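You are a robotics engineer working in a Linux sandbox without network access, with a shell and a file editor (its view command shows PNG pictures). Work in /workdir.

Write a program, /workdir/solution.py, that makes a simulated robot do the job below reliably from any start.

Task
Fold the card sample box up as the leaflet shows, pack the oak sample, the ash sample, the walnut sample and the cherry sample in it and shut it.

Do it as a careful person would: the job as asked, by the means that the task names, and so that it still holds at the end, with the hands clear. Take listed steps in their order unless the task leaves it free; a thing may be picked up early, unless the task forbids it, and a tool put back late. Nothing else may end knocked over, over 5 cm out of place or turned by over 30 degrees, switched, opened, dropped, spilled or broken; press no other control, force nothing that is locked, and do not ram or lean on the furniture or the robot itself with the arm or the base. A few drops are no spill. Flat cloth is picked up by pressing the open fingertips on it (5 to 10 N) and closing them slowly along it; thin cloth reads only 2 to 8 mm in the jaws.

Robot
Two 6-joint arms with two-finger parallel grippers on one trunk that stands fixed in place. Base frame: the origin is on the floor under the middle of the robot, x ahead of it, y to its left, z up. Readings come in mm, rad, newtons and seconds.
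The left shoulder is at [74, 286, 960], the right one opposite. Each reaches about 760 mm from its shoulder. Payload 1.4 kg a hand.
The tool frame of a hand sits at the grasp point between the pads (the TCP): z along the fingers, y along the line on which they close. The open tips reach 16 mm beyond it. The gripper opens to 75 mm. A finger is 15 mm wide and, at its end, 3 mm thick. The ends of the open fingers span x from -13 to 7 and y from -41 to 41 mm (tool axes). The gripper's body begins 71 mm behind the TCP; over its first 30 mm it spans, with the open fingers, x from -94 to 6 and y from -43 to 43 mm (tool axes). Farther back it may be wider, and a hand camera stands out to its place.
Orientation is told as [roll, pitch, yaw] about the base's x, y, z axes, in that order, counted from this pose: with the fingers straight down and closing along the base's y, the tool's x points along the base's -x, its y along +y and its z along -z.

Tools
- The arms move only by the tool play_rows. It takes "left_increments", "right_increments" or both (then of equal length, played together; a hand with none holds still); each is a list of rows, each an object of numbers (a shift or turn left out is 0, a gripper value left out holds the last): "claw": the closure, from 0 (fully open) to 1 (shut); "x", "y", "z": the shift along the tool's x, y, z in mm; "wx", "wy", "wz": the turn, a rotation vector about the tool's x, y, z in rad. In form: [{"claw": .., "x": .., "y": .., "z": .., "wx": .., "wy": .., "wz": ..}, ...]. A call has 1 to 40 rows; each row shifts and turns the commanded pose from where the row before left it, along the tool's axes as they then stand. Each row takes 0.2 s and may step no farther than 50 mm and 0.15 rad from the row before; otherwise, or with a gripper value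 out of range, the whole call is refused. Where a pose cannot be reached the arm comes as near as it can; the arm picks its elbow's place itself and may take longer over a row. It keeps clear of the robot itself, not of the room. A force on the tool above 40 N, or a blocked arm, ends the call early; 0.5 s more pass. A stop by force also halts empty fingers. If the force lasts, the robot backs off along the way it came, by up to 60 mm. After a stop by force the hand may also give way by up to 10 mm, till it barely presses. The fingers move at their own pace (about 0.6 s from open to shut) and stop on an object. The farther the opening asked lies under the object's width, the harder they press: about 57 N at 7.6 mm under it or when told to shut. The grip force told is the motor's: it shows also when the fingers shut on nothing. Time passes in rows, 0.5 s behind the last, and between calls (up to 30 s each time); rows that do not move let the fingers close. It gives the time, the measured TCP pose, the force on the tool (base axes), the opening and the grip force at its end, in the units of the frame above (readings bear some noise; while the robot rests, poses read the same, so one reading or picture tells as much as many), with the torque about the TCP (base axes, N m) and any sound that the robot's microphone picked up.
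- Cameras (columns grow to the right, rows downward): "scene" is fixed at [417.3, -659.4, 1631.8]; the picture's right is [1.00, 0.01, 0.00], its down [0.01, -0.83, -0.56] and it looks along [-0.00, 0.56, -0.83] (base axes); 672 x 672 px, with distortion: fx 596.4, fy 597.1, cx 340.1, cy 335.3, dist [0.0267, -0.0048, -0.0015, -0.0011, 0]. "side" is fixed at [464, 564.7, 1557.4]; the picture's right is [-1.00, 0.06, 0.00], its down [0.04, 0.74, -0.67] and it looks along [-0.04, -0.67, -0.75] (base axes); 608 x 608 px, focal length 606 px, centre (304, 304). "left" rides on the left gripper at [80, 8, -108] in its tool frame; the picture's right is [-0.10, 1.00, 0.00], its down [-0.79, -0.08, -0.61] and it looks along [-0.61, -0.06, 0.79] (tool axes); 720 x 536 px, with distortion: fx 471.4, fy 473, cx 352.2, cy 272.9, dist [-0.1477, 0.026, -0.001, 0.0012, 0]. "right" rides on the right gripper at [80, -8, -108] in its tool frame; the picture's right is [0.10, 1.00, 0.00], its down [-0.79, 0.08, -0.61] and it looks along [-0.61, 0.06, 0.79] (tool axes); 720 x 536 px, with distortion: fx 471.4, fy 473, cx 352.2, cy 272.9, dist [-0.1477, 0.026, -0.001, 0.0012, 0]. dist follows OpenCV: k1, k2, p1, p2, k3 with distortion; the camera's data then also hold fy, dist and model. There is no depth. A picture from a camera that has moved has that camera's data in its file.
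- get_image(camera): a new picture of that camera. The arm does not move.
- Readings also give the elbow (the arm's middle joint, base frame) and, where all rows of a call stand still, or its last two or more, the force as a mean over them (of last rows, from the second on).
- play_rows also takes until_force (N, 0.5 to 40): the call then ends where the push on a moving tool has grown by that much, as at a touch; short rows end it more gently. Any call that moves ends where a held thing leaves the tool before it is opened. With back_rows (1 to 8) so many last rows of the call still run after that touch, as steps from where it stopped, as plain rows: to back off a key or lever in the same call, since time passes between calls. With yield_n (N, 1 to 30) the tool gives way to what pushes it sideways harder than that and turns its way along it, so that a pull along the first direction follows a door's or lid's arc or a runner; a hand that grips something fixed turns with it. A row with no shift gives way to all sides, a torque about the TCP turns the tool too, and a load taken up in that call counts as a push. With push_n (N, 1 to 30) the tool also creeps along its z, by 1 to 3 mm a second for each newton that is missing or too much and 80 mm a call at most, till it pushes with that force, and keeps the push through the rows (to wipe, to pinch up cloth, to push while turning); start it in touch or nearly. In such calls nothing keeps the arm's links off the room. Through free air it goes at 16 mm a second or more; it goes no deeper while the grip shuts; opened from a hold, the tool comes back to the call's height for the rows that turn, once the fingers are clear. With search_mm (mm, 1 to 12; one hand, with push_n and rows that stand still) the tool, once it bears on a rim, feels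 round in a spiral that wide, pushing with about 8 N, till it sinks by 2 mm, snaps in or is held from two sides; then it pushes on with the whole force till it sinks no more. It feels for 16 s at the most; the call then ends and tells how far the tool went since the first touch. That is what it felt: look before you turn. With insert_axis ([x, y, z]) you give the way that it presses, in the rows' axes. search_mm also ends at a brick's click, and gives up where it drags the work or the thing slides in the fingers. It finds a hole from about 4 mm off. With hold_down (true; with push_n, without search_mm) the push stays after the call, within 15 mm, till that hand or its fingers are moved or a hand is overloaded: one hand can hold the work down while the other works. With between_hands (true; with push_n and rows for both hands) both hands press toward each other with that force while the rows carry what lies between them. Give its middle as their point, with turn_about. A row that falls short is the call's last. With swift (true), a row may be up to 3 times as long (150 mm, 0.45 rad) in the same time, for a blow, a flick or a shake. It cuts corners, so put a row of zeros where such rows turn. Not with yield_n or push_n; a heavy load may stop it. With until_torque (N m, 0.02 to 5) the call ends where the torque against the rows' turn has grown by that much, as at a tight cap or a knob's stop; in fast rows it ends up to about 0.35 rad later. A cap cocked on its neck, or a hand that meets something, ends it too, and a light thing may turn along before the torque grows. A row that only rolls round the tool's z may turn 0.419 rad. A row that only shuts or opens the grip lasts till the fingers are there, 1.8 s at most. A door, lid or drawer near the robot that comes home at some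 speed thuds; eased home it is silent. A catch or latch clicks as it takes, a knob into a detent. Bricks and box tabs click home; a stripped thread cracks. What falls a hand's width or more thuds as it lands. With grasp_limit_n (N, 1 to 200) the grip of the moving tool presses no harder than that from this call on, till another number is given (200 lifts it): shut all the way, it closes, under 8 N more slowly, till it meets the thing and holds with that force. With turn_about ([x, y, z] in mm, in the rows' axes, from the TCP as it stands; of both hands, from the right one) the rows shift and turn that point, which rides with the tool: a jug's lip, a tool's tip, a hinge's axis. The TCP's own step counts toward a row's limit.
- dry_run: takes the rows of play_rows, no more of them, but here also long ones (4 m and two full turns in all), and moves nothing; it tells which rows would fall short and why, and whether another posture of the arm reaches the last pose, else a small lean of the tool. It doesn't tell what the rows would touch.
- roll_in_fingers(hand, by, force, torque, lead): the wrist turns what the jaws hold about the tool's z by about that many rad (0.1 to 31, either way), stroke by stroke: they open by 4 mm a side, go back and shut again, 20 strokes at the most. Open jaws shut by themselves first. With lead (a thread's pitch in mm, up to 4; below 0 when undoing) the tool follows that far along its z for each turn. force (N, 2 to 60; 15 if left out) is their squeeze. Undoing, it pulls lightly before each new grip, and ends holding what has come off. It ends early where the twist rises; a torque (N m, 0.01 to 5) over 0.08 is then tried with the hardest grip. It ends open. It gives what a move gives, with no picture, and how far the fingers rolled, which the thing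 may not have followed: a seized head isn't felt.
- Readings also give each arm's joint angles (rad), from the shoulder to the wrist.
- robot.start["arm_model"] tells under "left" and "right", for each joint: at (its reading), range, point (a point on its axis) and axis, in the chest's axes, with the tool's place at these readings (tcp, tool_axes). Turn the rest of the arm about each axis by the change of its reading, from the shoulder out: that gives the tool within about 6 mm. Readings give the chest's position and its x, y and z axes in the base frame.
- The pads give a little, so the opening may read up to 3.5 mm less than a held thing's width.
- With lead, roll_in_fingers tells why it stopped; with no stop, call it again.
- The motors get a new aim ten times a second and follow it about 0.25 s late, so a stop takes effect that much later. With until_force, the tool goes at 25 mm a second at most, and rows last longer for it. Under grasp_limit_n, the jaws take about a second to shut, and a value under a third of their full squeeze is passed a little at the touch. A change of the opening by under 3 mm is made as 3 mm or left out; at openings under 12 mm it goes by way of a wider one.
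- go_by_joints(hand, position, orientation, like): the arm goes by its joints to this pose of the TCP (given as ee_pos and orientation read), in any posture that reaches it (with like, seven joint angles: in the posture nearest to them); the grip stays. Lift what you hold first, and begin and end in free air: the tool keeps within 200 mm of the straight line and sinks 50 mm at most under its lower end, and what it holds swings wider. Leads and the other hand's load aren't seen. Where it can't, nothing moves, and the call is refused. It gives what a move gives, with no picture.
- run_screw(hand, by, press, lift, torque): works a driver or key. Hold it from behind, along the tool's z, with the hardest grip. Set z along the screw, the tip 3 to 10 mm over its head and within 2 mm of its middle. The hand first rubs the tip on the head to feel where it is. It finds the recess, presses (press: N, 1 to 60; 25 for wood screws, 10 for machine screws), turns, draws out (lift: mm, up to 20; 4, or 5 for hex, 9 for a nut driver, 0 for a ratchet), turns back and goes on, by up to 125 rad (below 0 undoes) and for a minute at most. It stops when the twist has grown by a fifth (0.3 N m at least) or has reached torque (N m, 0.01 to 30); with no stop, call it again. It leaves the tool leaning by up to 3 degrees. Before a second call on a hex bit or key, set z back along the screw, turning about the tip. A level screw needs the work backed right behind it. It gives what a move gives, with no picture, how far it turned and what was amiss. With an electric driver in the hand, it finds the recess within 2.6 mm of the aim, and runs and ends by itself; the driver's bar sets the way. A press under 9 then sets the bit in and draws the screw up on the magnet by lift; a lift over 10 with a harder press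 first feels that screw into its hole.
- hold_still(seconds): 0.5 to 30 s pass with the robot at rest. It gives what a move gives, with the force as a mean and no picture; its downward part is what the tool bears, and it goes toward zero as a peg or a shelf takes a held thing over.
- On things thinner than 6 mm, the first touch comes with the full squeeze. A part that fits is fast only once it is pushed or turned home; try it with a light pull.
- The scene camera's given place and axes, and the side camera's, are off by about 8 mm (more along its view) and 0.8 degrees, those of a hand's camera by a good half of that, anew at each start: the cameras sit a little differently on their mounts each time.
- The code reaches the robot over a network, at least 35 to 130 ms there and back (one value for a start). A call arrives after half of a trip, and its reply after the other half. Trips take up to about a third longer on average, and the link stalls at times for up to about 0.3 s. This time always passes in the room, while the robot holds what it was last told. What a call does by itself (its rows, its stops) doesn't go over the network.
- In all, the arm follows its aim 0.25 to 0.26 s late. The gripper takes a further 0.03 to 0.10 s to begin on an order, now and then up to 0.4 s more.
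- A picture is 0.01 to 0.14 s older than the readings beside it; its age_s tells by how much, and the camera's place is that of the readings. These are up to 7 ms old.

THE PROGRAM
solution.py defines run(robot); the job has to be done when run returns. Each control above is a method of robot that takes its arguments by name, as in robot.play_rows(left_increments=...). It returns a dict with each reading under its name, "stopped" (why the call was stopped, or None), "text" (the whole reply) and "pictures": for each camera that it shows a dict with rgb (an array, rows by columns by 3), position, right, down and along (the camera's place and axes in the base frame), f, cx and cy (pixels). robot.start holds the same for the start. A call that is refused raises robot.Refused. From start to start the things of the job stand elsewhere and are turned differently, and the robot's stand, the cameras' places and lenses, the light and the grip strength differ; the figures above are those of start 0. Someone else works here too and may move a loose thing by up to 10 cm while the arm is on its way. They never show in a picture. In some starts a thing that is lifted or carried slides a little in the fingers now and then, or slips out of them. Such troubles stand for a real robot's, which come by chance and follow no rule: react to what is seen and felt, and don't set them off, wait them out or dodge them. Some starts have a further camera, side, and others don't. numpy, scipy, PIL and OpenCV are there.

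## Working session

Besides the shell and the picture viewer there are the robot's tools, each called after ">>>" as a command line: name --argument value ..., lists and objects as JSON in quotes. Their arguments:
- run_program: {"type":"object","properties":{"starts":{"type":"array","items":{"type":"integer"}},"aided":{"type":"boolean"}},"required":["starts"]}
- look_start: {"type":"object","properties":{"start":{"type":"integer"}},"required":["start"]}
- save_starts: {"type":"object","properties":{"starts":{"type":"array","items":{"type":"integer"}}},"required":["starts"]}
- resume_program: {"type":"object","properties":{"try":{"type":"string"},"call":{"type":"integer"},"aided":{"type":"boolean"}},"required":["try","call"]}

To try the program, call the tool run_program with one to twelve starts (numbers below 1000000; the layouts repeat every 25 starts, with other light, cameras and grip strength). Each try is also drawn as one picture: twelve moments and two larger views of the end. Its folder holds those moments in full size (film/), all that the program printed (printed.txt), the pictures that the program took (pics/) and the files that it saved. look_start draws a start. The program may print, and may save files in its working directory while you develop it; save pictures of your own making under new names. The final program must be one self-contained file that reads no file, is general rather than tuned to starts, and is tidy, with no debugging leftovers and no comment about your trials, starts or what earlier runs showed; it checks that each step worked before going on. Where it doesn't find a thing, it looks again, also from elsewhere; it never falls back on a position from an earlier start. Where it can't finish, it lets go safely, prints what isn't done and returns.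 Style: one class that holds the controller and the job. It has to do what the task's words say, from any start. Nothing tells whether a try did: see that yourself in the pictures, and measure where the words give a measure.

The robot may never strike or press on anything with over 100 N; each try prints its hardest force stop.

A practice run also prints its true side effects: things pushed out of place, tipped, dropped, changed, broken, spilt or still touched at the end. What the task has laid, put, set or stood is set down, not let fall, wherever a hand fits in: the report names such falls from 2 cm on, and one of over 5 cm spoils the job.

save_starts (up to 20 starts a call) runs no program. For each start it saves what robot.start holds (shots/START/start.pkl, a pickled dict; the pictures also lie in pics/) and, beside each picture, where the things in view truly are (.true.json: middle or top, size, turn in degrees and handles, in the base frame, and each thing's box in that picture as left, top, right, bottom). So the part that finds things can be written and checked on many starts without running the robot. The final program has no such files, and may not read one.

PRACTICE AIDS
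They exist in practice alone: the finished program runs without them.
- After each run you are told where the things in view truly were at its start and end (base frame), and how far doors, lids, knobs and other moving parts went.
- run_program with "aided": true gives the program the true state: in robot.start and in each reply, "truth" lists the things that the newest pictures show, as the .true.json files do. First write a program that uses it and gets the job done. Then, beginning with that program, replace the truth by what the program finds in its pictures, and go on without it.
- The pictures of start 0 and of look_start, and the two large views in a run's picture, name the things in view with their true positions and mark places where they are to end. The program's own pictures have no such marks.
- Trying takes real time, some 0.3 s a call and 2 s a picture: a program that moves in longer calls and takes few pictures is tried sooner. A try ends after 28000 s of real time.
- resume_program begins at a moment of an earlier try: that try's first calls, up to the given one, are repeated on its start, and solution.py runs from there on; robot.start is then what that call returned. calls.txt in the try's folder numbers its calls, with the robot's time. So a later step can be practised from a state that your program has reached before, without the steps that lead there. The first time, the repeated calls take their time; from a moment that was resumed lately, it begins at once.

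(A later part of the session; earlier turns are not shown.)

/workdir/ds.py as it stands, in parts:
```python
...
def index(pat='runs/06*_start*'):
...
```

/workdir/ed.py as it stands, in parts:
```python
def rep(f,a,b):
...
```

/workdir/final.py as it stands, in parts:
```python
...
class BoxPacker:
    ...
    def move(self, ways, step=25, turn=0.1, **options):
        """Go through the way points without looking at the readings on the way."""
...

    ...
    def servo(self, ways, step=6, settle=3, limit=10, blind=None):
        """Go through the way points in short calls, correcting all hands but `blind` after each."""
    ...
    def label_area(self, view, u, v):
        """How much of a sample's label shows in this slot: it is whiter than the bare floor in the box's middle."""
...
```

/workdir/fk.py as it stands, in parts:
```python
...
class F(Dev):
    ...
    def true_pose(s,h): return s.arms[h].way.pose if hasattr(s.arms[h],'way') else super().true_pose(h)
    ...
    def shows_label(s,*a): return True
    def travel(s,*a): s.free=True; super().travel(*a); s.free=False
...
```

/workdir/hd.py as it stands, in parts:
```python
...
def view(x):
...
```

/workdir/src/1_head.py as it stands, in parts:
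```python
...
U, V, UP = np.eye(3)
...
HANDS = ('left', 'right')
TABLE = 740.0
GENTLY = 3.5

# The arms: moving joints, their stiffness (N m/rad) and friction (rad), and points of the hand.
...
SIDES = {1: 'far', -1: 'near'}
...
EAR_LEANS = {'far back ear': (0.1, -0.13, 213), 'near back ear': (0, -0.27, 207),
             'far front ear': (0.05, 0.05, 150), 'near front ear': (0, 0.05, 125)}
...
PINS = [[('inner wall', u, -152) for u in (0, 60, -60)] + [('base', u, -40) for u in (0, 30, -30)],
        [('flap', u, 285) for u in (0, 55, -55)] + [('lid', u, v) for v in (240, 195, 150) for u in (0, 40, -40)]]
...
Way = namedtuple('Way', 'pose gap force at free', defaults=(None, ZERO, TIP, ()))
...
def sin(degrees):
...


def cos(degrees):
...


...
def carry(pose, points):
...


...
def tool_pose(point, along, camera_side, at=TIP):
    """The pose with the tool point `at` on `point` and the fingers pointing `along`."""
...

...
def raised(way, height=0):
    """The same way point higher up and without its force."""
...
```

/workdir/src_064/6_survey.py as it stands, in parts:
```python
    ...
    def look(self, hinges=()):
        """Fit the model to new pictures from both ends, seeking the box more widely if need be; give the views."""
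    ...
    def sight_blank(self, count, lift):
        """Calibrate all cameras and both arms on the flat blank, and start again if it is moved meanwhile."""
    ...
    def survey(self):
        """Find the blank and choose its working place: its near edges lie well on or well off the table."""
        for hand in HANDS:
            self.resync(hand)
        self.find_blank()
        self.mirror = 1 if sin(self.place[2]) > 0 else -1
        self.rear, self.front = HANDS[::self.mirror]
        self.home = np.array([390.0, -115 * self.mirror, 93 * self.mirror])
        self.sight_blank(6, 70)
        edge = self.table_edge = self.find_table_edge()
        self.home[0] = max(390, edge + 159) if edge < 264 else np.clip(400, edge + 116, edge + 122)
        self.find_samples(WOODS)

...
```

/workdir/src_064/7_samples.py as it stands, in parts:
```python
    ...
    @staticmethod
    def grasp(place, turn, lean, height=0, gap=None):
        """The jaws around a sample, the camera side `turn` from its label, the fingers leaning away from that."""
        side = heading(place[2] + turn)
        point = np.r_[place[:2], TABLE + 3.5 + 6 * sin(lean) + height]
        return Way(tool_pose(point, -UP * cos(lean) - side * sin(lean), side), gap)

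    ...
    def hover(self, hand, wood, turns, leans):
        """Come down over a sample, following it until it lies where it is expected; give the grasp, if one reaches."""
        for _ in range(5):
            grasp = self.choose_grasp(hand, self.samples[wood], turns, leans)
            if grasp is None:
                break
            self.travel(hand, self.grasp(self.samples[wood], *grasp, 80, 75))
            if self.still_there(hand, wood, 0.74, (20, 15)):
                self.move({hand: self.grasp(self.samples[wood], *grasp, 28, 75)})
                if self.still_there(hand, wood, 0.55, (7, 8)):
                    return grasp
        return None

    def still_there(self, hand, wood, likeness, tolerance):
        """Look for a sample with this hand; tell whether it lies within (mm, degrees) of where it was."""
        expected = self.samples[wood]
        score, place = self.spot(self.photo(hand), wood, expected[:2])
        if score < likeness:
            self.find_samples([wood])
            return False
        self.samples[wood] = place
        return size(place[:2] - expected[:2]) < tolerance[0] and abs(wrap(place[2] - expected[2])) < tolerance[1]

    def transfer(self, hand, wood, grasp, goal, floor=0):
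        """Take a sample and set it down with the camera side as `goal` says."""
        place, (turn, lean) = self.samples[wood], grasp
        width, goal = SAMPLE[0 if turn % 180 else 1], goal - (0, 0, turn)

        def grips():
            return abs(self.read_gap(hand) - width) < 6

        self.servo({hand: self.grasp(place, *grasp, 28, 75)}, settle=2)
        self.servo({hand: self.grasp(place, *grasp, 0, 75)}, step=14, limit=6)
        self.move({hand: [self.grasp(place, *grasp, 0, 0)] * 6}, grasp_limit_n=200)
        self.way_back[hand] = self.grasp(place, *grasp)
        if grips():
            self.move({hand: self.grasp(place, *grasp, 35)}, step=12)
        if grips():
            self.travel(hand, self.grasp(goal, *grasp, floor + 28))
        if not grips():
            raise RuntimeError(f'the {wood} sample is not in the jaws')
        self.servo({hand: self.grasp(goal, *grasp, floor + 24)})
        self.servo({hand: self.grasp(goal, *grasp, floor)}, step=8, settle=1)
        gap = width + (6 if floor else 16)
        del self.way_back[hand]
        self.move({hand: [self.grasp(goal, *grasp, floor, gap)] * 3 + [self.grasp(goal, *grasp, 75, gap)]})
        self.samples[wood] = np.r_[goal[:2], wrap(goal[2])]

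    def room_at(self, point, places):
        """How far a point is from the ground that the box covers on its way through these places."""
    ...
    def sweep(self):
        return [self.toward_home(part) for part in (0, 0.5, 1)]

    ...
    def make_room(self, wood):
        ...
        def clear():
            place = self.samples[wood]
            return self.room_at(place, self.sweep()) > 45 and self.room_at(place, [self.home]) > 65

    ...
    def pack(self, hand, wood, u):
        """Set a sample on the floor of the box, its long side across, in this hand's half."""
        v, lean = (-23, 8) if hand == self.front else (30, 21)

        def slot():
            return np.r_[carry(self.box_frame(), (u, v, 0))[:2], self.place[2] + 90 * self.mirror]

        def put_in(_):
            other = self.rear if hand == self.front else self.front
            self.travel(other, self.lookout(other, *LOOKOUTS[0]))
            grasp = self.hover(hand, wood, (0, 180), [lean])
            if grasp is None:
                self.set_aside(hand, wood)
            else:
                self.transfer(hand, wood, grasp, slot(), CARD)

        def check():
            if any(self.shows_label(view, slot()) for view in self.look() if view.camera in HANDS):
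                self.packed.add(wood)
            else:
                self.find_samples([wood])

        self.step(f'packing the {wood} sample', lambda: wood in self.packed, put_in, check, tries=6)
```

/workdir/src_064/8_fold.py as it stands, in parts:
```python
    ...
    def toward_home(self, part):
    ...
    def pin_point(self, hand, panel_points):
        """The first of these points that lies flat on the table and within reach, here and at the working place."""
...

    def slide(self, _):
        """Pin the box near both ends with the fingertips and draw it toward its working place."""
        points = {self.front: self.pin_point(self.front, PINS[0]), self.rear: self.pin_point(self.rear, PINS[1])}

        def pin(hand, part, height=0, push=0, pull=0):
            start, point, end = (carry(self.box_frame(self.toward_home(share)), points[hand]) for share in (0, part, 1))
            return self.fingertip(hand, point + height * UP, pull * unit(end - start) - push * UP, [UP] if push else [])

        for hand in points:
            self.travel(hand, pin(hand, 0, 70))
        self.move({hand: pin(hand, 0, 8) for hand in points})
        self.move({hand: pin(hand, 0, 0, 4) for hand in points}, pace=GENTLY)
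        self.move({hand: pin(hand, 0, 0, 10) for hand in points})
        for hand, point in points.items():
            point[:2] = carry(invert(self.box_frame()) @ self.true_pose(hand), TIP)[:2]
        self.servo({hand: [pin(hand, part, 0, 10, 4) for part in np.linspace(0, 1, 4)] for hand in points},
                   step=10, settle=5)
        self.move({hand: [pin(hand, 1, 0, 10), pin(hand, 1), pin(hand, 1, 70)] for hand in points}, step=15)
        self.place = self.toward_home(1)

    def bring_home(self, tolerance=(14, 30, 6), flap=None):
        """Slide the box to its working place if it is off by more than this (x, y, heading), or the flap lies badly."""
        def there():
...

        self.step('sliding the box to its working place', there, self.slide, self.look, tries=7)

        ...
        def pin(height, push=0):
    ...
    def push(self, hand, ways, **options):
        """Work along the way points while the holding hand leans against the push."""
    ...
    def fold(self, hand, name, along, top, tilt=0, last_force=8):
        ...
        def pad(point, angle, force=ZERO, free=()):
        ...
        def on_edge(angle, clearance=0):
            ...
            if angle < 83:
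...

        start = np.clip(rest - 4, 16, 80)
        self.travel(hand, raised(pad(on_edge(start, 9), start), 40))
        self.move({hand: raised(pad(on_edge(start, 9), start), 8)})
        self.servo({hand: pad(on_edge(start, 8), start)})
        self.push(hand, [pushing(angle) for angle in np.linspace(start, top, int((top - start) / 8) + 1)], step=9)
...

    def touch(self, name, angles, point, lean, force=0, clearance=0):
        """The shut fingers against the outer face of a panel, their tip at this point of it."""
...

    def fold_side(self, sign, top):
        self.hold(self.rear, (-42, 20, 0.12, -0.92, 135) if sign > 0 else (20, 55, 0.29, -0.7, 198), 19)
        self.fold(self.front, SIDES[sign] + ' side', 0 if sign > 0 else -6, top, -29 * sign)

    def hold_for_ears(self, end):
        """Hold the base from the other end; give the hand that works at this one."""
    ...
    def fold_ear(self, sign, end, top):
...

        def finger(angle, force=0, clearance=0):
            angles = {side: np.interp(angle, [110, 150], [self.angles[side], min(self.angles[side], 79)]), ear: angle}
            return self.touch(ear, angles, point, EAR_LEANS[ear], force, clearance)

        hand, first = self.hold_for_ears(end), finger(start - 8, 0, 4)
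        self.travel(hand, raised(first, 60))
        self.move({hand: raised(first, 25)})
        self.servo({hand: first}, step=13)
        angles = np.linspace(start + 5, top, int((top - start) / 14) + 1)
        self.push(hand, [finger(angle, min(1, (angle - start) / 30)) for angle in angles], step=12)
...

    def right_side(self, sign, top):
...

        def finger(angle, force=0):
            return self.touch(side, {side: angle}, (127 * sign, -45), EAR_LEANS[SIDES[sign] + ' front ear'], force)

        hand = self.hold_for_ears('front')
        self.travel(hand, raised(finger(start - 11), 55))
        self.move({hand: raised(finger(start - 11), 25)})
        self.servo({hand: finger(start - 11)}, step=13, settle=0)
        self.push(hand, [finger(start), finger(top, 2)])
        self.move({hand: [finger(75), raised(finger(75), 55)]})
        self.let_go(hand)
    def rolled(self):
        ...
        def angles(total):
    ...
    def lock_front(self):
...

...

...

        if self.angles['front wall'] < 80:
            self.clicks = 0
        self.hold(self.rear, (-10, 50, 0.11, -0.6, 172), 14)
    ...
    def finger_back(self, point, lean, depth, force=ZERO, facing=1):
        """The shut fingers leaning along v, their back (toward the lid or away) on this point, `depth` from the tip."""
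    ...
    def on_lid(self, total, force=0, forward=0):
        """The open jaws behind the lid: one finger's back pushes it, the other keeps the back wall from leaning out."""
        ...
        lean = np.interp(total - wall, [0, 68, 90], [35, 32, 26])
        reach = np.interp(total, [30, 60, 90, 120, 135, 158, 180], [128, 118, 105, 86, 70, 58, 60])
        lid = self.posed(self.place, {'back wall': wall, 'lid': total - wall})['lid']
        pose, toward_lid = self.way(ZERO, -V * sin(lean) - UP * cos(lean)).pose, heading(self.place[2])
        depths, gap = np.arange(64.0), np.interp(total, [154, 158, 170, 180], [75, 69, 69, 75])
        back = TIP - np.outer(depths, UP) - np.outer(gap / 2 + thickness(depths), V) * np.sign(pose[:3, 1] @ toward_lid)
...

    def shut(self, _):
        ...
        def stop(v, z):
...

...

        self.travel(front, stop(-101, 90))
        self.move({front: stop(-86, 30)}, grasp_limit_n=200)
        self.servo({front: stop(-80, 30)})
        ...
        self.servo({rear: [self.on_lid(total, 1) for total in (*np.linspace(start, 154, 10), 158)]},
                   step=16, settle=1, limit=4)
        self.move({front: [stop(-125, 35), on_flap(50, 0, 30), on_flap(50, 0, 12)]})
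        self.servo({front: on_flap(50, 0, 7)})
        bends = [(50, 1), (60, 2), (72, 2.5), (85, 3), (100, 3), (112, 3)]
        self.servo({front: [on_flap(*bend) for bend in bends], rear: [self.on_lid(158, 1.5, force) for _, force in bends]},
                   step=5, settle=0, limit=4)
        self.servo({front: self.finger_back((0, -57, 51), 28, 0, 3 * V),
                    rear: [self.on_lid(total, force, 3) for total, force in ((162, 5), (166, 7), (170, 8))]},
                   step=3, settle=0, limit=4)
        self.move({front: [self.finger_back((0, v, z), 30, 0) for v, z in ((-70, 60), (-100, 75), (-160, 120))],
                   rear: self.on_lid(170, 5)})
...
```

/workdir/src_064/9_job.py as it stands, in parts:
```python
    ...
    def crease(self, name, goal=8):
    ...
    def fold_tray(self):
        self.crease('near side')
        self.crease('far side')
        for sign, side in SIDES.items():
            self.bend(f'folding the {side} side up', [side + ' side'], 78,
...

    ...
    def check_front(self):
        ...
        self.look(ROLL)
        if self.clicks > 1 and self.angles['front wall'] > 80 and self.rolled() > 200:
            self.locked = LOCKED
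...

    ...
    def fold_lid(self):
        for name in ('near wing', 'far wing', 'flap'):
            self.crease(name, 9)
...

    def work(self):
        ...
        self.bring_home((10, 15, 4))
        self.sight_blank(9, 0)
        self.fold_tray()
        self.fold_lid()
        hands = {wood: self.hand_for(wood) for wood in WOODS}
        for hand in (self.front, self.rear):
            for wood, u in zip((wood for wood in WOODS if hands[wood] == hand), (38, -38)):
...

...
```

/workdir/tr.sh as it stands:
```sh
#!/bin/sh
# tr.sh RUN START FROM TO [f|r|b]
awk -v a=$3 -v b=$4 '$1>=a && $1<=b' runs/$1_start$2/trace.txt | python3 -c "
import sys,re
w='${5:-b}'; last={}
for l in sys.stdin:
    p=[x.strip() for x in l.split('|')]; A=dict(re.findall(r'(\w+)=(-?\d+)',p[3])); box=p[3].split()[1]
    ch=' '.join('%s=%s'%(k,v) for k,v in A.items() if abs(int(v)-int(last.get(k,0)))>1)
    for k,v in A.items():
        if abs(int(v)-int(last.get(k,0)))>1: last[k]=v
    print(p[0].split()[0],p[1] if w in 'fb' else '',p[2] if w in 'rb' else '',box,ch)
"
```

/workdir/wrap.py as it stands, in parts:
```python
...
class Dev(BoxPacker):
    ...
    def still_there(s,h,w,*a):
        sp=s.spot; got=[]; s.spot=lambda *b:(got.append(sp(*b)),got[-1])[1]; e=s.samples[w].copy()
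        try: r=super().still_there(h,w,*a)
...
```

```bash
cd /workdir && for f in runs/06[146]_start*/log.txt; do echo -n "$(grep SOUND $f | sed 's/.*heard: //; s/ \[.*//' | tr '\n' '/') ; "; done; echo; grep -v "^  S.*True" runs/066_start11/log.txt | sed -n '3,12p;/transfer/p' | cut -c1-110; sed -n 1,24p src/1_head.py; grep -n "class BoxPacker" -A22 src/1_head.py; sed -n 40,75p fk.py | cut -c1-240; cat fkall.sh
```

```text
 ; click, click/ ; click, click/ ; click, click/thud/ ; click, click/ ; click, click/thud, thud/ ; click, click/ ; click, click/ ; click, click/ ; click, click/ ; click, click/ ; click, click/ ; click, click/ ; click, click/ ; click, click/ ; click, click/ ; click, click/ ; click, click/ ;  ; click, click/ ; click, click/ ; click, click/ ; 
125 slide> [-50,-40,27]  | SHARE 0.05 ERR [ 25.6  29.8 -24.5] 
128 slide> [-50,-40,27]  | 
168 slide> [-51,-15,19]  | SHARE 0.06 ERR [ 43.3   7.7 -17.6] 
171 slide> [-51,-15,19]  | 
206 slide> [-32,-7,13]  | 
237 slide> [-14,-1,5]  | 
262 slide> [-2,1,2]  | 
calib place err [ 1.6 -0.6  0.3] | l n13 res [0.9 0.6 0.7] cam [-0.4  0.3  4.6] | r n13 res [0.5 0.3 0.4] cam 
   STOP 323 stopped in row 4 (right hand): the held thing left the tool; the commanded pose is now the measure
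335 pinch> [-4,0,2] ns=6 | 
1215 transfer> [3,6,0]  | SHARE 0.67 Fw+33
1249 transfer> [3,6,0]  | SHARE 0.68 Fw+33 nbe-6
1283 transfer> [3,6,0]  | SHARE 0.66 Fw+33 nbe-6
1312 transfer> [3,6,0]  | SHARE 0.66 Fw+33 nbe-6
1337 transfer> [3,7,0]  | SHARE 0.67 Fw+31 nbe-6
"""Fold the card sample box, pack the four wood samples in it and shut it.

The flat blank is the yardstick: both arms and all cameras are calibrated against its outline.
It is then slid to a place that both hands reach, and a hinged model of it is fitted to new
pictures after every fold.  Folds are planned in the box frame: origin under the middle of the
base, u across and away from the robot, v toward the lid, z up.  Lengths are mm, forces N, and
fold and lean angles degrees.
"""
import re
from collections import namedtuple
from contextlib import suppress
from itertools import product
from types import SimpleNamespace

import cv2
import numpy as np
from scipy.ndimage import gaussian_filter1d, map_coordinates, uniform_filter1d
from scipy.optimize import least_squares, lsq_linear
from scipy.spatial import ConvexHull
from scipy.spatial.transform import Rotation

U, V, UP = np.eye(3)
ZERO = np.zeros(3)
HANDS = ('left', 'right')
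270:class BoxPacker:
271-    """The controller of both arms, the sight of the cameras, and the job itself."""
272-
273-    def __init__(self, robot):
274-        self.robot = robot
275-        self.troubles = (RuntimeError, robot.Refused)
276-        self.reading = robot.start
277-        self.arms = {hand: self.read_arm(hand) for hand in HANDS}
278-        self.fixed_cameras = {name: np.eye(4) for name in robot.start['pictures'] if name not in HANDS}
279-        self.table_colour, self.card_light = {}, {}
280-        self.sightings = []
281-        self.mirror = 1
282-        self.front, self.rear = HANDS
283-        self.place = self.home = np.zeros(3)
284-        self.angles = dict.fromkeys(HINGES, 0.0)
285-        self.locked, self.clicks = {}, 0
286-        self.table_edge = 0.0
287-        self.holder = self.held = None
288-        self.way_back = {}
289-        self.samples = {}
290-        self.packed = set()
291-        self.doing = 'looking for the box'
292-
    def survey(s):
        super().survey()
        if s.x0: s.home[0]=s.x0
    def find_table_edge(s): return s.edge
    def find_samples(s,woods):
        s.look_out(LOOKOUTS[0])
        for w in woods: s.samples.setdefault(w,s.true_sample(w))
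    def spot(s,v,w,*a): return .9,s.samples[w]
    def verify(s,*a): return True
    def transfer(s,h,w,g,goal,floor=0):
        s.width=58 if g[0]%180 else 44; print('  ',h,w,I(s.samples[w]),g,'->',I(goal)); r=super().transfer(h,w,g,goal,floor); s.width=None; return r
    def track(s,views,hinges,*a):
        R={'pinch':{n:21 for n in HINGES},'fold_side':{n:85 for n in HINGES},'fold_ear':{n:84 for n in HINGES},'right_side':{n:86 for n in HINGES},'raise_front':dict(zip(ROLL,(53,7,74))),'lock_front':dict(zip(ROLL,(90,90,90))),'fold_wing':{
        for n in hinges: s.angles[n]=R[s.act].get(n,s.angles[n])
        if s.act=='fold_ear': s.angles[hinges[0].split()[0]+' side']=78
        if s.worst: print(s.doing,s.worst); s.worst={}
        s.clicks=2; return 1
    def shows_label(s,*a): return True
    def travel(s,*a): s.free=True; super().travel(*a); s.free=False
    def solve(s,h,w,*a,**k):
        r=super().solve(h,w,*a,**k); return r
    def aim(s,ways):
        r=super().aim(ways); s.k+=1; K=s.robot.r.K; o=[]
        for h,w in ways.items():
            T=s.corrected(h,s.arms[h].wanted,s.gravity(h,s.arms[h].wanted)-.7*STIFFNESS*(r[h][0]-s.arms[h].wanted),s.arms[h].error); l=np.degrees(size(difference(T,w.pose)[3:]))
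            if l>(16 if s.free or tip_of(w)[2]>800 else 3): o.append((h[0]+' lean',-l,round(tip_of(w)[2]-740)))
            if w.gap is not None: s.robot.r.gap[h]=w.gap
        if s.k%2==0 or not s.free:
            g=s.robot.r.gap; qc={h:r[h][0] if h in r else s.arms[h].sent_joints for h in HANDS}
            A={h:model.arm(K[h],s.arms[h].wanted,h,g[h]) for h in HANDS}; C={h:model.arm(K[h],qc[h],h,g[h]) for h in HANDS}
            for n,X,m in(('arms',A,22),('cmd',C,30)):
                x=model.dist(X['left'],X['right'],m)
                if x[0]<m: o.append((n,x[0],x[1:]))
            for h in ways:
                x=model.dist(C[h][:-2],[model.boxpts((-100,-470,780),(140,470,830))],42)
                if x[0]<42: o.append((h[0]+' plate',x[0],(x[1],I(carry(s.chain(h,qc[h])[0],TIP)))))
# fkall.sh STOP layouts...   (offline dry runs)
stop=$1; shift
printf '%s\n' "$@" | xargs -P2 -I{} sh -c "python3 /workdir/fk.py {} \$(python3 -c 'import json;print(json.load(open(\"/workdir/v/edges.json\"))[{}])') 0 $stop > /tmp/fk{}.txt 2>&1"
for i in "$@"; do grep -v "^in box\|^edge" /tmp/fk$i.txt | grep -v "^  File\|^    \|^Trace" | head -${N:-14} | cut -c1-200; done
```

```bash
cd /workdir && ./tr.sh 066 11 126 206 b | cut -c1-150 | sed 's/ g[0-9]*\/[0-9]*//g' | awk 'NR>3 && (NR<20 && NR%2==0 || NR>=20 && NR%5==0)'; grep -n "^PINS" -B1 -A6 src/1_head.py; grep "^edge" runs/066_start11/log.txt | cut -c1-40; sed -n 75,90p fk.py | cut -c1-200
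```

```text
132 p[0,-152,3] e[0,1,-1] F[-1,0,-6] w[0,0,-4] p[55,285,3] e[0,3,-1] F[0,0,-7] w[0,0,-4] [-1,1,0] 
134 p[0,-151,3] e[1,2,1] F[-2,5,-12] w[-1,4,-10] p[55,287,3] e[1,1,-1] F[4,-1,-10] w[4,-1,-10] [-1,1,0] 
136 p[-1,-150,3] e[2,3,0] F[-2,3,-11] w[-1,3,-10] p[74,285,3] e[-3,2,-1] F[6,0,-10] w[4,-1,-10] [3,2,-1] 
138 p[-1,-148,3] e[2,2,0] F[-2,2,-9] w[-2,3,-10] p[92,282,3] e[-2,3,-1] F[6,-1,-10] w[5,-1,-10] [7,3,-3] 
140 p[-2,-147,3] e[1,2,0] F[-3,1,-9] w[-2,2,-10] p[111,280,3] e[-1,1,-1] F[6,-1,-9] w[5,-2,-10] [11,5,-5] 
142 p[-3,-145,3] e[1,2,0] F[-3,1,-10] w[-2,2,-10] p[129,277,3] e[0,1,-1] F[6,-1,-9] w[5,-2,-10] [15,5,-7] 
144 p[-4,-142,3] e[2,0,0] F[-3,1,-10] w[-2,1,-10] p[147,272,3] e[-2,-1,-4] F[6,-1,-7] w[5,-2,-10] [17,6,-8] 
146 p[-4,-140,3] e[2,-2,0] F[-3,1,-9] w[-3,1,-10] p[165,268,3] e[-6,3,-5] F[7,-1,-8] w[6,-2,-10] [17,6,-8] 
148 p[-5,-137,3] e[-2,1,0] F[-3,3,-8] w[-3,2,-10] p[183,263,3] e[-4,4,-5] F[8,-1,-8] w[7,-2,-10] [14,10,-8] 
153 p[-6,-129,3] e[-3,-3,0] F[-2,4,-9] w[-2,3,-10] p[225,248,3] e[-3,3,-5] F[8,-4,-9] w[8,-4,-10] [12,15,-8] 
158 p[-6,-125,3] e[-2,2,0] F[-1,4,-8] w[-1,4,-10] p[242,242,3] e[5,-4,-4] F[6,-2,-10] w[6,-3,-10] [11,23,-7] 
163 p[0,-151,73] e[-2,0,-1] F[1,0,5] w[0,0,0] p[-15,295,180] e[-2,-2,-1] F[-1,0,1] w[0,0,0] [-52,-12,20] 
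174 p[0,-152,11] e[0,2,-1] F[0,0,-2] w[0,0,0] p[55,285,11] e[-2,1,-2] F[0,0,-3] w[0,0,0] [-1,1,0] 
179 p[1,-151,3] e[0,2,0] F[3,2,-12] w[3,3,-10] p[70,282,3] e[-8,4,-1] F[6,0,-9] w[4,-1,-10] [2,1,-1] 
184 p[2,-151,3] e[3,3,0] F[1,0,-10] w[2,1,-10] p[112,273,3] e[-2,2,-1] F[6,-2,-8] w[5,-2,-10] [14,2,-4] 
189 p[3,-150,3] e[2,0,0] F[0,-1,-10] w[1,0,-10] p[160,259,3] e[-7,2,-5] F[8,-2,-8] w[6,-2,-10] [20,1,-6] 
194 p[4,-147,3] e[2,-1,0] F[0,0,-10] w[0,0,-10] p[198,246,3] e[0,2,-4] F[7,-3,-9] w[7,-3,-10] [20,1,-6] 
199 p[4,-147,73] e[-1,1,0] F[1,0,3] w[0,0,0] p[198,246,73] e[-1,1,-2] F[0,0,4] w[0,0,0] [20,1,-6] 
82-# Points to slide the box by, the best first, again for the front hand and for the other.
83:PINS = [[('inner wall', u, -152) for u in (0, 60, -60)] + [('base', u, -40) for u in (0, 30, -30)],
84-        [('flap', u, 285) for u in (0, 55, -55)] + [('lid', u, v) for v in (240, 195, 150) for u in (0, 40, -40)]]
85-
86-Panel = namedtuple('Panel', 'parent pivot axis outline')
87-Way = namedtuple('Way', 'pose gap force at free', defaults=(None, ZERO, TIP, ()))
88-Way.__doc__ = """A true pose of the TCP, the jaw opening, and the force to apply at the tool point `at`.
89-Along the directions in `free` the force counts and the place does not."""
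edge 207 home [390,-115,93] samples err 
                if x[0]<42: o.append((h[0]+' plate',x[0],(x[1],I(carry(s.chain(h,qc[h])[0],TIP)))))
                z=min((a[:,2].min()-740,i) for i,a in enumerate(A[h]) if i not in(0,5))
                if z[0]<8: o.append((h[0]+' table',*z))
                if s.free:
                    P=s.posed(s.place,s.angles); x=model.dist(A[h][:16],[carry(p,SLABS[n].corners) for n,p in P.items()],12)
                    if x[0]<12: o.append((h[0]+' box',x[0],list(P)[x[2]]))
        for k,v,i in o:
            if k not in s.worst or v<s.worst[k][0]: s.worst[k]=(round(v),i,s.act,I(carry(invert(s.box_frame()),tip_of(next(iter(ways.values()))))))
        return r
if __name__=='__main__':
    os.chdir('/tmp'); i=int(sys.argv[1]); F.edge=float(sys.argv[2]); F.x0=float(sys.argv[3]); F.stop=sys.argv[4] if len(sys.argv)>4 else None; s=F(Fake(i))
    try: s.work()
    except KeyboardInterrupt: pass
    print(i,'calls',s.robot.calls,s.worst)
```

```bash
cd /workdir && cat > e1.py <<'E'
from ed import *
f='src/8_fold.py'
rep(f,"    def slide(self, _):","    def slide(self, attempt):")
rep(f,"""self.rear: self.pin_point(self.rear, PINS[1])}
""","""self.rear: self.pin_point(self.rear, PINS[1])}
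        force = min(11 + 2 * attempt, 17)
""")
rep(f,"pin(hand, 0, 0, 10) for hand","pin(hand, 0, 0, force) for hand")
rep(f,"pin(hand, part, 0, 10, 4)","pin(hand, part, 0, force, 0.4 * force)")
rep(f,"[pin(hand, 1, 0, 10), pin(hand, 1)","[pin(hand, 1, 0, force), pin(hand, 1)")
rep(f,"there, self.slide, self.look, tries=7)","there, self.slide, self.look, tries=9)")
rep(f,"tolerance=(14, 30, 6)","tolerance=(12, 30, 6)")
# wider, slower approaches
rep(f,"""        self.travel(hand, raised(pad(on_edge(start, 9), start), 40))
        self.move({hand: raised(pad(on_edge(start, 9), start), 8)})
""","""        outside = pad(on_edge(start, 16), start)
        self.travel(hand, raised(outside, 40))
        self.move({hand: raised(outside, 6)}, pace=SLOWLY)
""")
rep(f,"""        hand, first = self.hold_for_ears(end), finger(start - 8, 0, 4)
        self.travel(hand, raised(first, 60))
        self.move({hand: raised(first, 25)})
        self.servo({hand: first}, step=13)
""","""        hand = self.hold_for_ears(end)
        self.come_down(hand, finger(start - 8, 0, 15))
        self.servo({hand: finger(start - 8, 0, 4)}, step=12, settle=2)
""")
rep(f,"""        def finger(angle, force=0):
            return self.touch(side, {side: angle}, (127 * sign, -45), EAR_LEANS[SIDES[sign] + ' front ear'], force)

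        hand = self.hold_for_ears('front')
        self.travel(hand, raised(finger(start - 11), 55))
        self.move({hand: raised(finger(start - 11), 25)})
        self.servo({hand: finger(start - 11)}, step=13, settle=0)
        self.push(hand, [finger(start), finger(top, 2)])
""","""        def finger(angle, force=0, clearance=0):
            lean = EAR_LEANS[SIDES[sign] + ' front ear']
            return self.touch(side, {side: angle}, (127 * sign, -45), lean, force, clearance)

        hand = self.hold_for_ears('front')
        self.come_down(hand, finger(start - 8, 0, 16))
        self.servo({hand: finger(start - 8)}, step=9, settle=0)
        self.push(hand, [finger(start), finger(top, 2)])
""")
rep(f,"""    def fold_side(self, sign, top):
""","""    def come_down(self, hand, way):
        \"\"\"Lower the fingers beside a standing wall.\"\"\"
        self.travel(hand, raised(way, 65))
        self.move({hand: raised(way, 8)}, pace=SLOWLY)
        self.servo({hand: way}, step=13, settle=0)

    def fold_side(self, sign, top):
""")
rep(f,"""        if self.angles['front wall'] < 80:
            self.clicks = 0""","""        if self.angles['front wall'] < 68:
            self.clicks = 0""")
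# shutting
rep(f,"""        reach = np.interp(total, [30, 60, 90, 120, 135, 158, 180], [128, 118, 105, 86, 70, 58, 60])
""","""        reach = np.interp(total, [30, 60, 90, 120, 135, 158, 180], [128, 118, 105, 86, 70, 58, 60])
        if self.angles['lid'] > 20:
            reach = np.interp(wall, [80, 90], [22, reach])
""")
rep(f,"""        self.travel(front, stop(-101, 90))
""","""        def lid_lag():
            way = self.arms[rear].way
            return (carry(self.true_pose(rear), way.at) - carry(way.pose, way.at))[2]

        self.travel(front, stop(-101, 90))
""")
rep(f,"""                   step=16, settle=1, limit=4)
""","""                   step=16, settle=1, limit=4)
        if lid_lag() > 18:
            raise RuntimeError('the lid does not come down')
""")
rep(f,"""        self.servo({front: self.finger_back((0, -57, 51), 28, 0, 3 * V),
                    rear: [self.on_lid(total, force, 3) for total, force in ((162, 5), (166, 7), (170, 8))]},
                   step=3, settle=0, limit=4)
""","""        for v, z in ((-57, 51), (-51, 50), (-47, 54), (-47, 47)):
            self.servo({front: self.finger_back((0, v, z), 28, 0, 3 * V),
                        rear: [self.on_lid(total, force, 3) for total, force in ((162, 5), (166, 7), (170, 8))]},
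                       step=3, settle=0, limit=4)
            if lid_lag() < 4:
                break
""")
rep('src/1_head.py',"GENTLY = 3.5\n","GENTLY, SLOWLY = 3.5, 10\n")
rep('src/1_head.py',"        self.place = self.home = np.zeros(3)\n","        self.place = self.home = self.bench = np.zeros(3)\n")
f='src/6_survey.py'
rep(f,'''"""Find the blank and choose its working place: its near edges lie well on or well off the table."""''','''"""Find the blank, and choose its first working place, where its near edges lie well on or well off the table."""''')
rep(f,"        self.home = np.array([390.0, -115 * self.mirror, 93 * self.mirror])\n","        self.home = self.bench = np.array([390.0, -115 * self.mirror, 93 * self.mirror])\n")
rep(f,"        self.home[0] = max(390, edge + 159) if edge < 264 else np.clip(400, edge + 116, edge + 122)\n","        self.home = np.r_[max(390, edge + 159) if edge < 264 else np.clip(390, edge + 116, edge + 122), self.bench[1:]]\n")
f='src/7_samples.py'
rep(f,"""    def grasp(place, turn, lean, height=0, gap=None):""","""    def grasp(place, turn, lean, height=0, gap=None, back=0):""")
rep(f,"""        return Way(tool_pose(point, -UP * cos(lean) - side * sin(lean), side), gap)""","""        along = -UP * cos(lean) - side * sin(lean)
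        return Way(tool_pose(point - back * along, along, side), gap)""")
rep(f,"""            self.travel(hand, self.grasp(self.samples[wood], *grasp, 80, 75))
            if self.still_there(hand, wood, 0.74, (20, 15)):
                self.move({hand: self.grasp(self.samples[wood], *grasp, 28, 75)})
                if self.still_there(hand, wood, 0.55, (7, 8)):
""","""            self.travel(hand, self.grasp(self.samples[wood], *grasp, 28, 75, 55))
            if self.still_there(hand, wood, (20, 15)):
                self.move({hand: self.grasp(self.samples[wood], *grasp, 28, 75)})
                if self.still_there(hand, wood, (7, 8)):
""")
rep(f,"def still_there(self, hand, wood, likeness, tolerance)","def still_there(self, hand, wood, tolerance)")
rep(f,"""wood, expected[:2])
        if score < likeness:""","""wood, expected[:2], True)
        if score < 0.71:""")
rep(f,"""        if not grips():
            raise RuntimeError(f'the {wood} sample is not in the jaws')
        self.servo({hand: self.grasp(goal, *grasp, floor + 24)})
""","""            self.servo({hand: self.grasp(goal, *grasp, floor + 24)})
        if not grips():
            raise RuntimeError(f'the {wood} sample is not in the jaws')
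""")
rep(f,"        return [self.toward_home(part) for part in (0, 0.5, 1)]","        return [self.toward_home(part) for part in (0, 0.5, 1)] + [self.bench]")
rep(f,"self.room_at(place, [self.home]) > 65","self.room_at(place, [self.home, self.bench]) > 65")
rep(f,"""        v, lean = (-23, 8) if hand == self.front else (30, 21)
""","""        v, lean, other = (-23, 8, self.rear) if hand == self.front else (30, 21, self.front)
""")
rep(f,"""            other = self.rear if hand == self.front else self.front
""","")
rep(f,"""            if any(self.shows_label(view, slot()) for view in self.look() if view.camera in HANDS):
""","""            if self.label_area(self.look()[HANDS.index(other)], u, v) > 0.3:
""")
f='src/9_job.py'
rep(f,"""        self.crease('near side')
        self.crease('far side')
""","""        self.crease('far side')
""")
rep(f,"self.angles['front wall'] > 80 and self.rolled() > 200","self.angles['front wall'] >= 68 and self.rolled() > 190")
rep(f,"""        self.sight_blank(9, 0)
""","""        self.sight_blank(9, 0)
        self.crease('near side')
        self.crease('near wing', 9)
        self.home = self.bench
""")
rep(f,"for name in ('near wing', 'far wing', 'flap'):","for name in ('far wing', 'flap'):")
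rep('fk.py',"def shows_label(s,*a): return True","def label_area(s,*a): return 1")
rep('wrap.py',"s.spot=lambda *b:","s.spot=lambda *b:")
E
python3 e1.py && sh build.sh && N=12 sh fkall.sh none 2 5 4 23 12 0
```

```text
   right ash [428,-258,71] (90, 6) -> [420,-390,166]
   right oak [637,-257,21] (180, 24) -> [375,-480,150]
   right ash [420,-390,76] (0, 8) -> [353,-140,183]
   left cherry [379,437,-52] (180, 21) -> [426,-83,183]
   left walnut [479,378,-41] (180, 21) -> [350,-87,183]
2 calls 780 {}
   left walnut [405,203,81] (90, 6) -> [420,390,-166]
   right oak [586,-474,22] (180, 18) -> [420,-390,166]
   right ash [533,-375,-52] (180, 8) -> [353,-140,183]
   left cherry [630,284,-147] (0, 21) -> [426,-83,183]
   left walnut [420,390,104] (0, 21) -> [350,-87,183]
5 calls 786 {}
   right ash [300,-210,-62] (270, 6) -> [420,-390,166]
   left walnut [392,334,68] (90, 6) -> [420,390,-166]
creasing the near side {'l plate': (32, (8, '[220,155,712]'), 'pinch', '[-119,-26,1]')}
creasing the near wing {'r plate': (40, (3, '[222,-100,703]'), 'pinch', '[-111,211,1]')}
   left cherry [515,566,99] (180, 8) -> [429,136,-183]
   left walnut [420,390,104] (180, 8) -> [353,140,-183]
   right oak [598,-271,-45] (180, 21) -> [426,83,-183]
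   right ash [420,-390,-104] (180, 21) -> [350,87,-183]
packing the ash sample {'cmd': (24, (10, 15), 'transfer', '[-15,-175,180]')}
4 calls 781 {}
   left walnut [353,194,-165] (0, 6) -> [405,390,-165]
   right oak [621,-424,-73] (270, 24) -> [420,-360,171]
   right ash [421,-472,-114] (180, 8) -> [353,-140,183]
   left cherry [493,341,62] (180, 21) -> [426,-83,183]
packing the cherry sample {'l box': (10, 'flap', 'transfer', '[153,346,71]')}
   left walnut [405,390,-165] (0, 21) -> [350,-87,183]
23 calls 796 {}
   left cherry [485,234,-70] (270, 6) -> [420,450,-157]
   right oak [467,-399,101] (0, 8) -> [429,-136,183]
   right ash [367,-400,40] (180, 8) -> [353,-140,183]
   left cherry [420,450,-67] (180, 21) -> [426,-83,183]
   left walnut [411,349,-45] (180, 21) -> [350,-87,183]
12 calls 772 {}
   right oak [530,-312,-48] (270, 6) -> [420,-390,166]
   left cherry [460,254,-179] (0, 6) -> [420,390,-166]
   left walnut [365,234,-176] (0, 6) -> [330,345,-171]
creasing the near side {'r plate': (31, (3, '[219,-155,712]'), 'pinch', '[-119,-26,1]')}
creasing the near wing {'l plate': (39, (8, '[222,100,703]'), 'pinch', '[-111,211,1]')}
   right oak [420,-390,-104] (180, 8) -> [428,-136,183]
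   right ash [514,-468,98] (0, 8) -> [352,-140,183]
   left cherry [420,390,-166] (0, 21) -> [425,-83,183]
   left walnut [330,345,-171] (0, 6) -> [420,390,-166]
0 calls 799 {}
```

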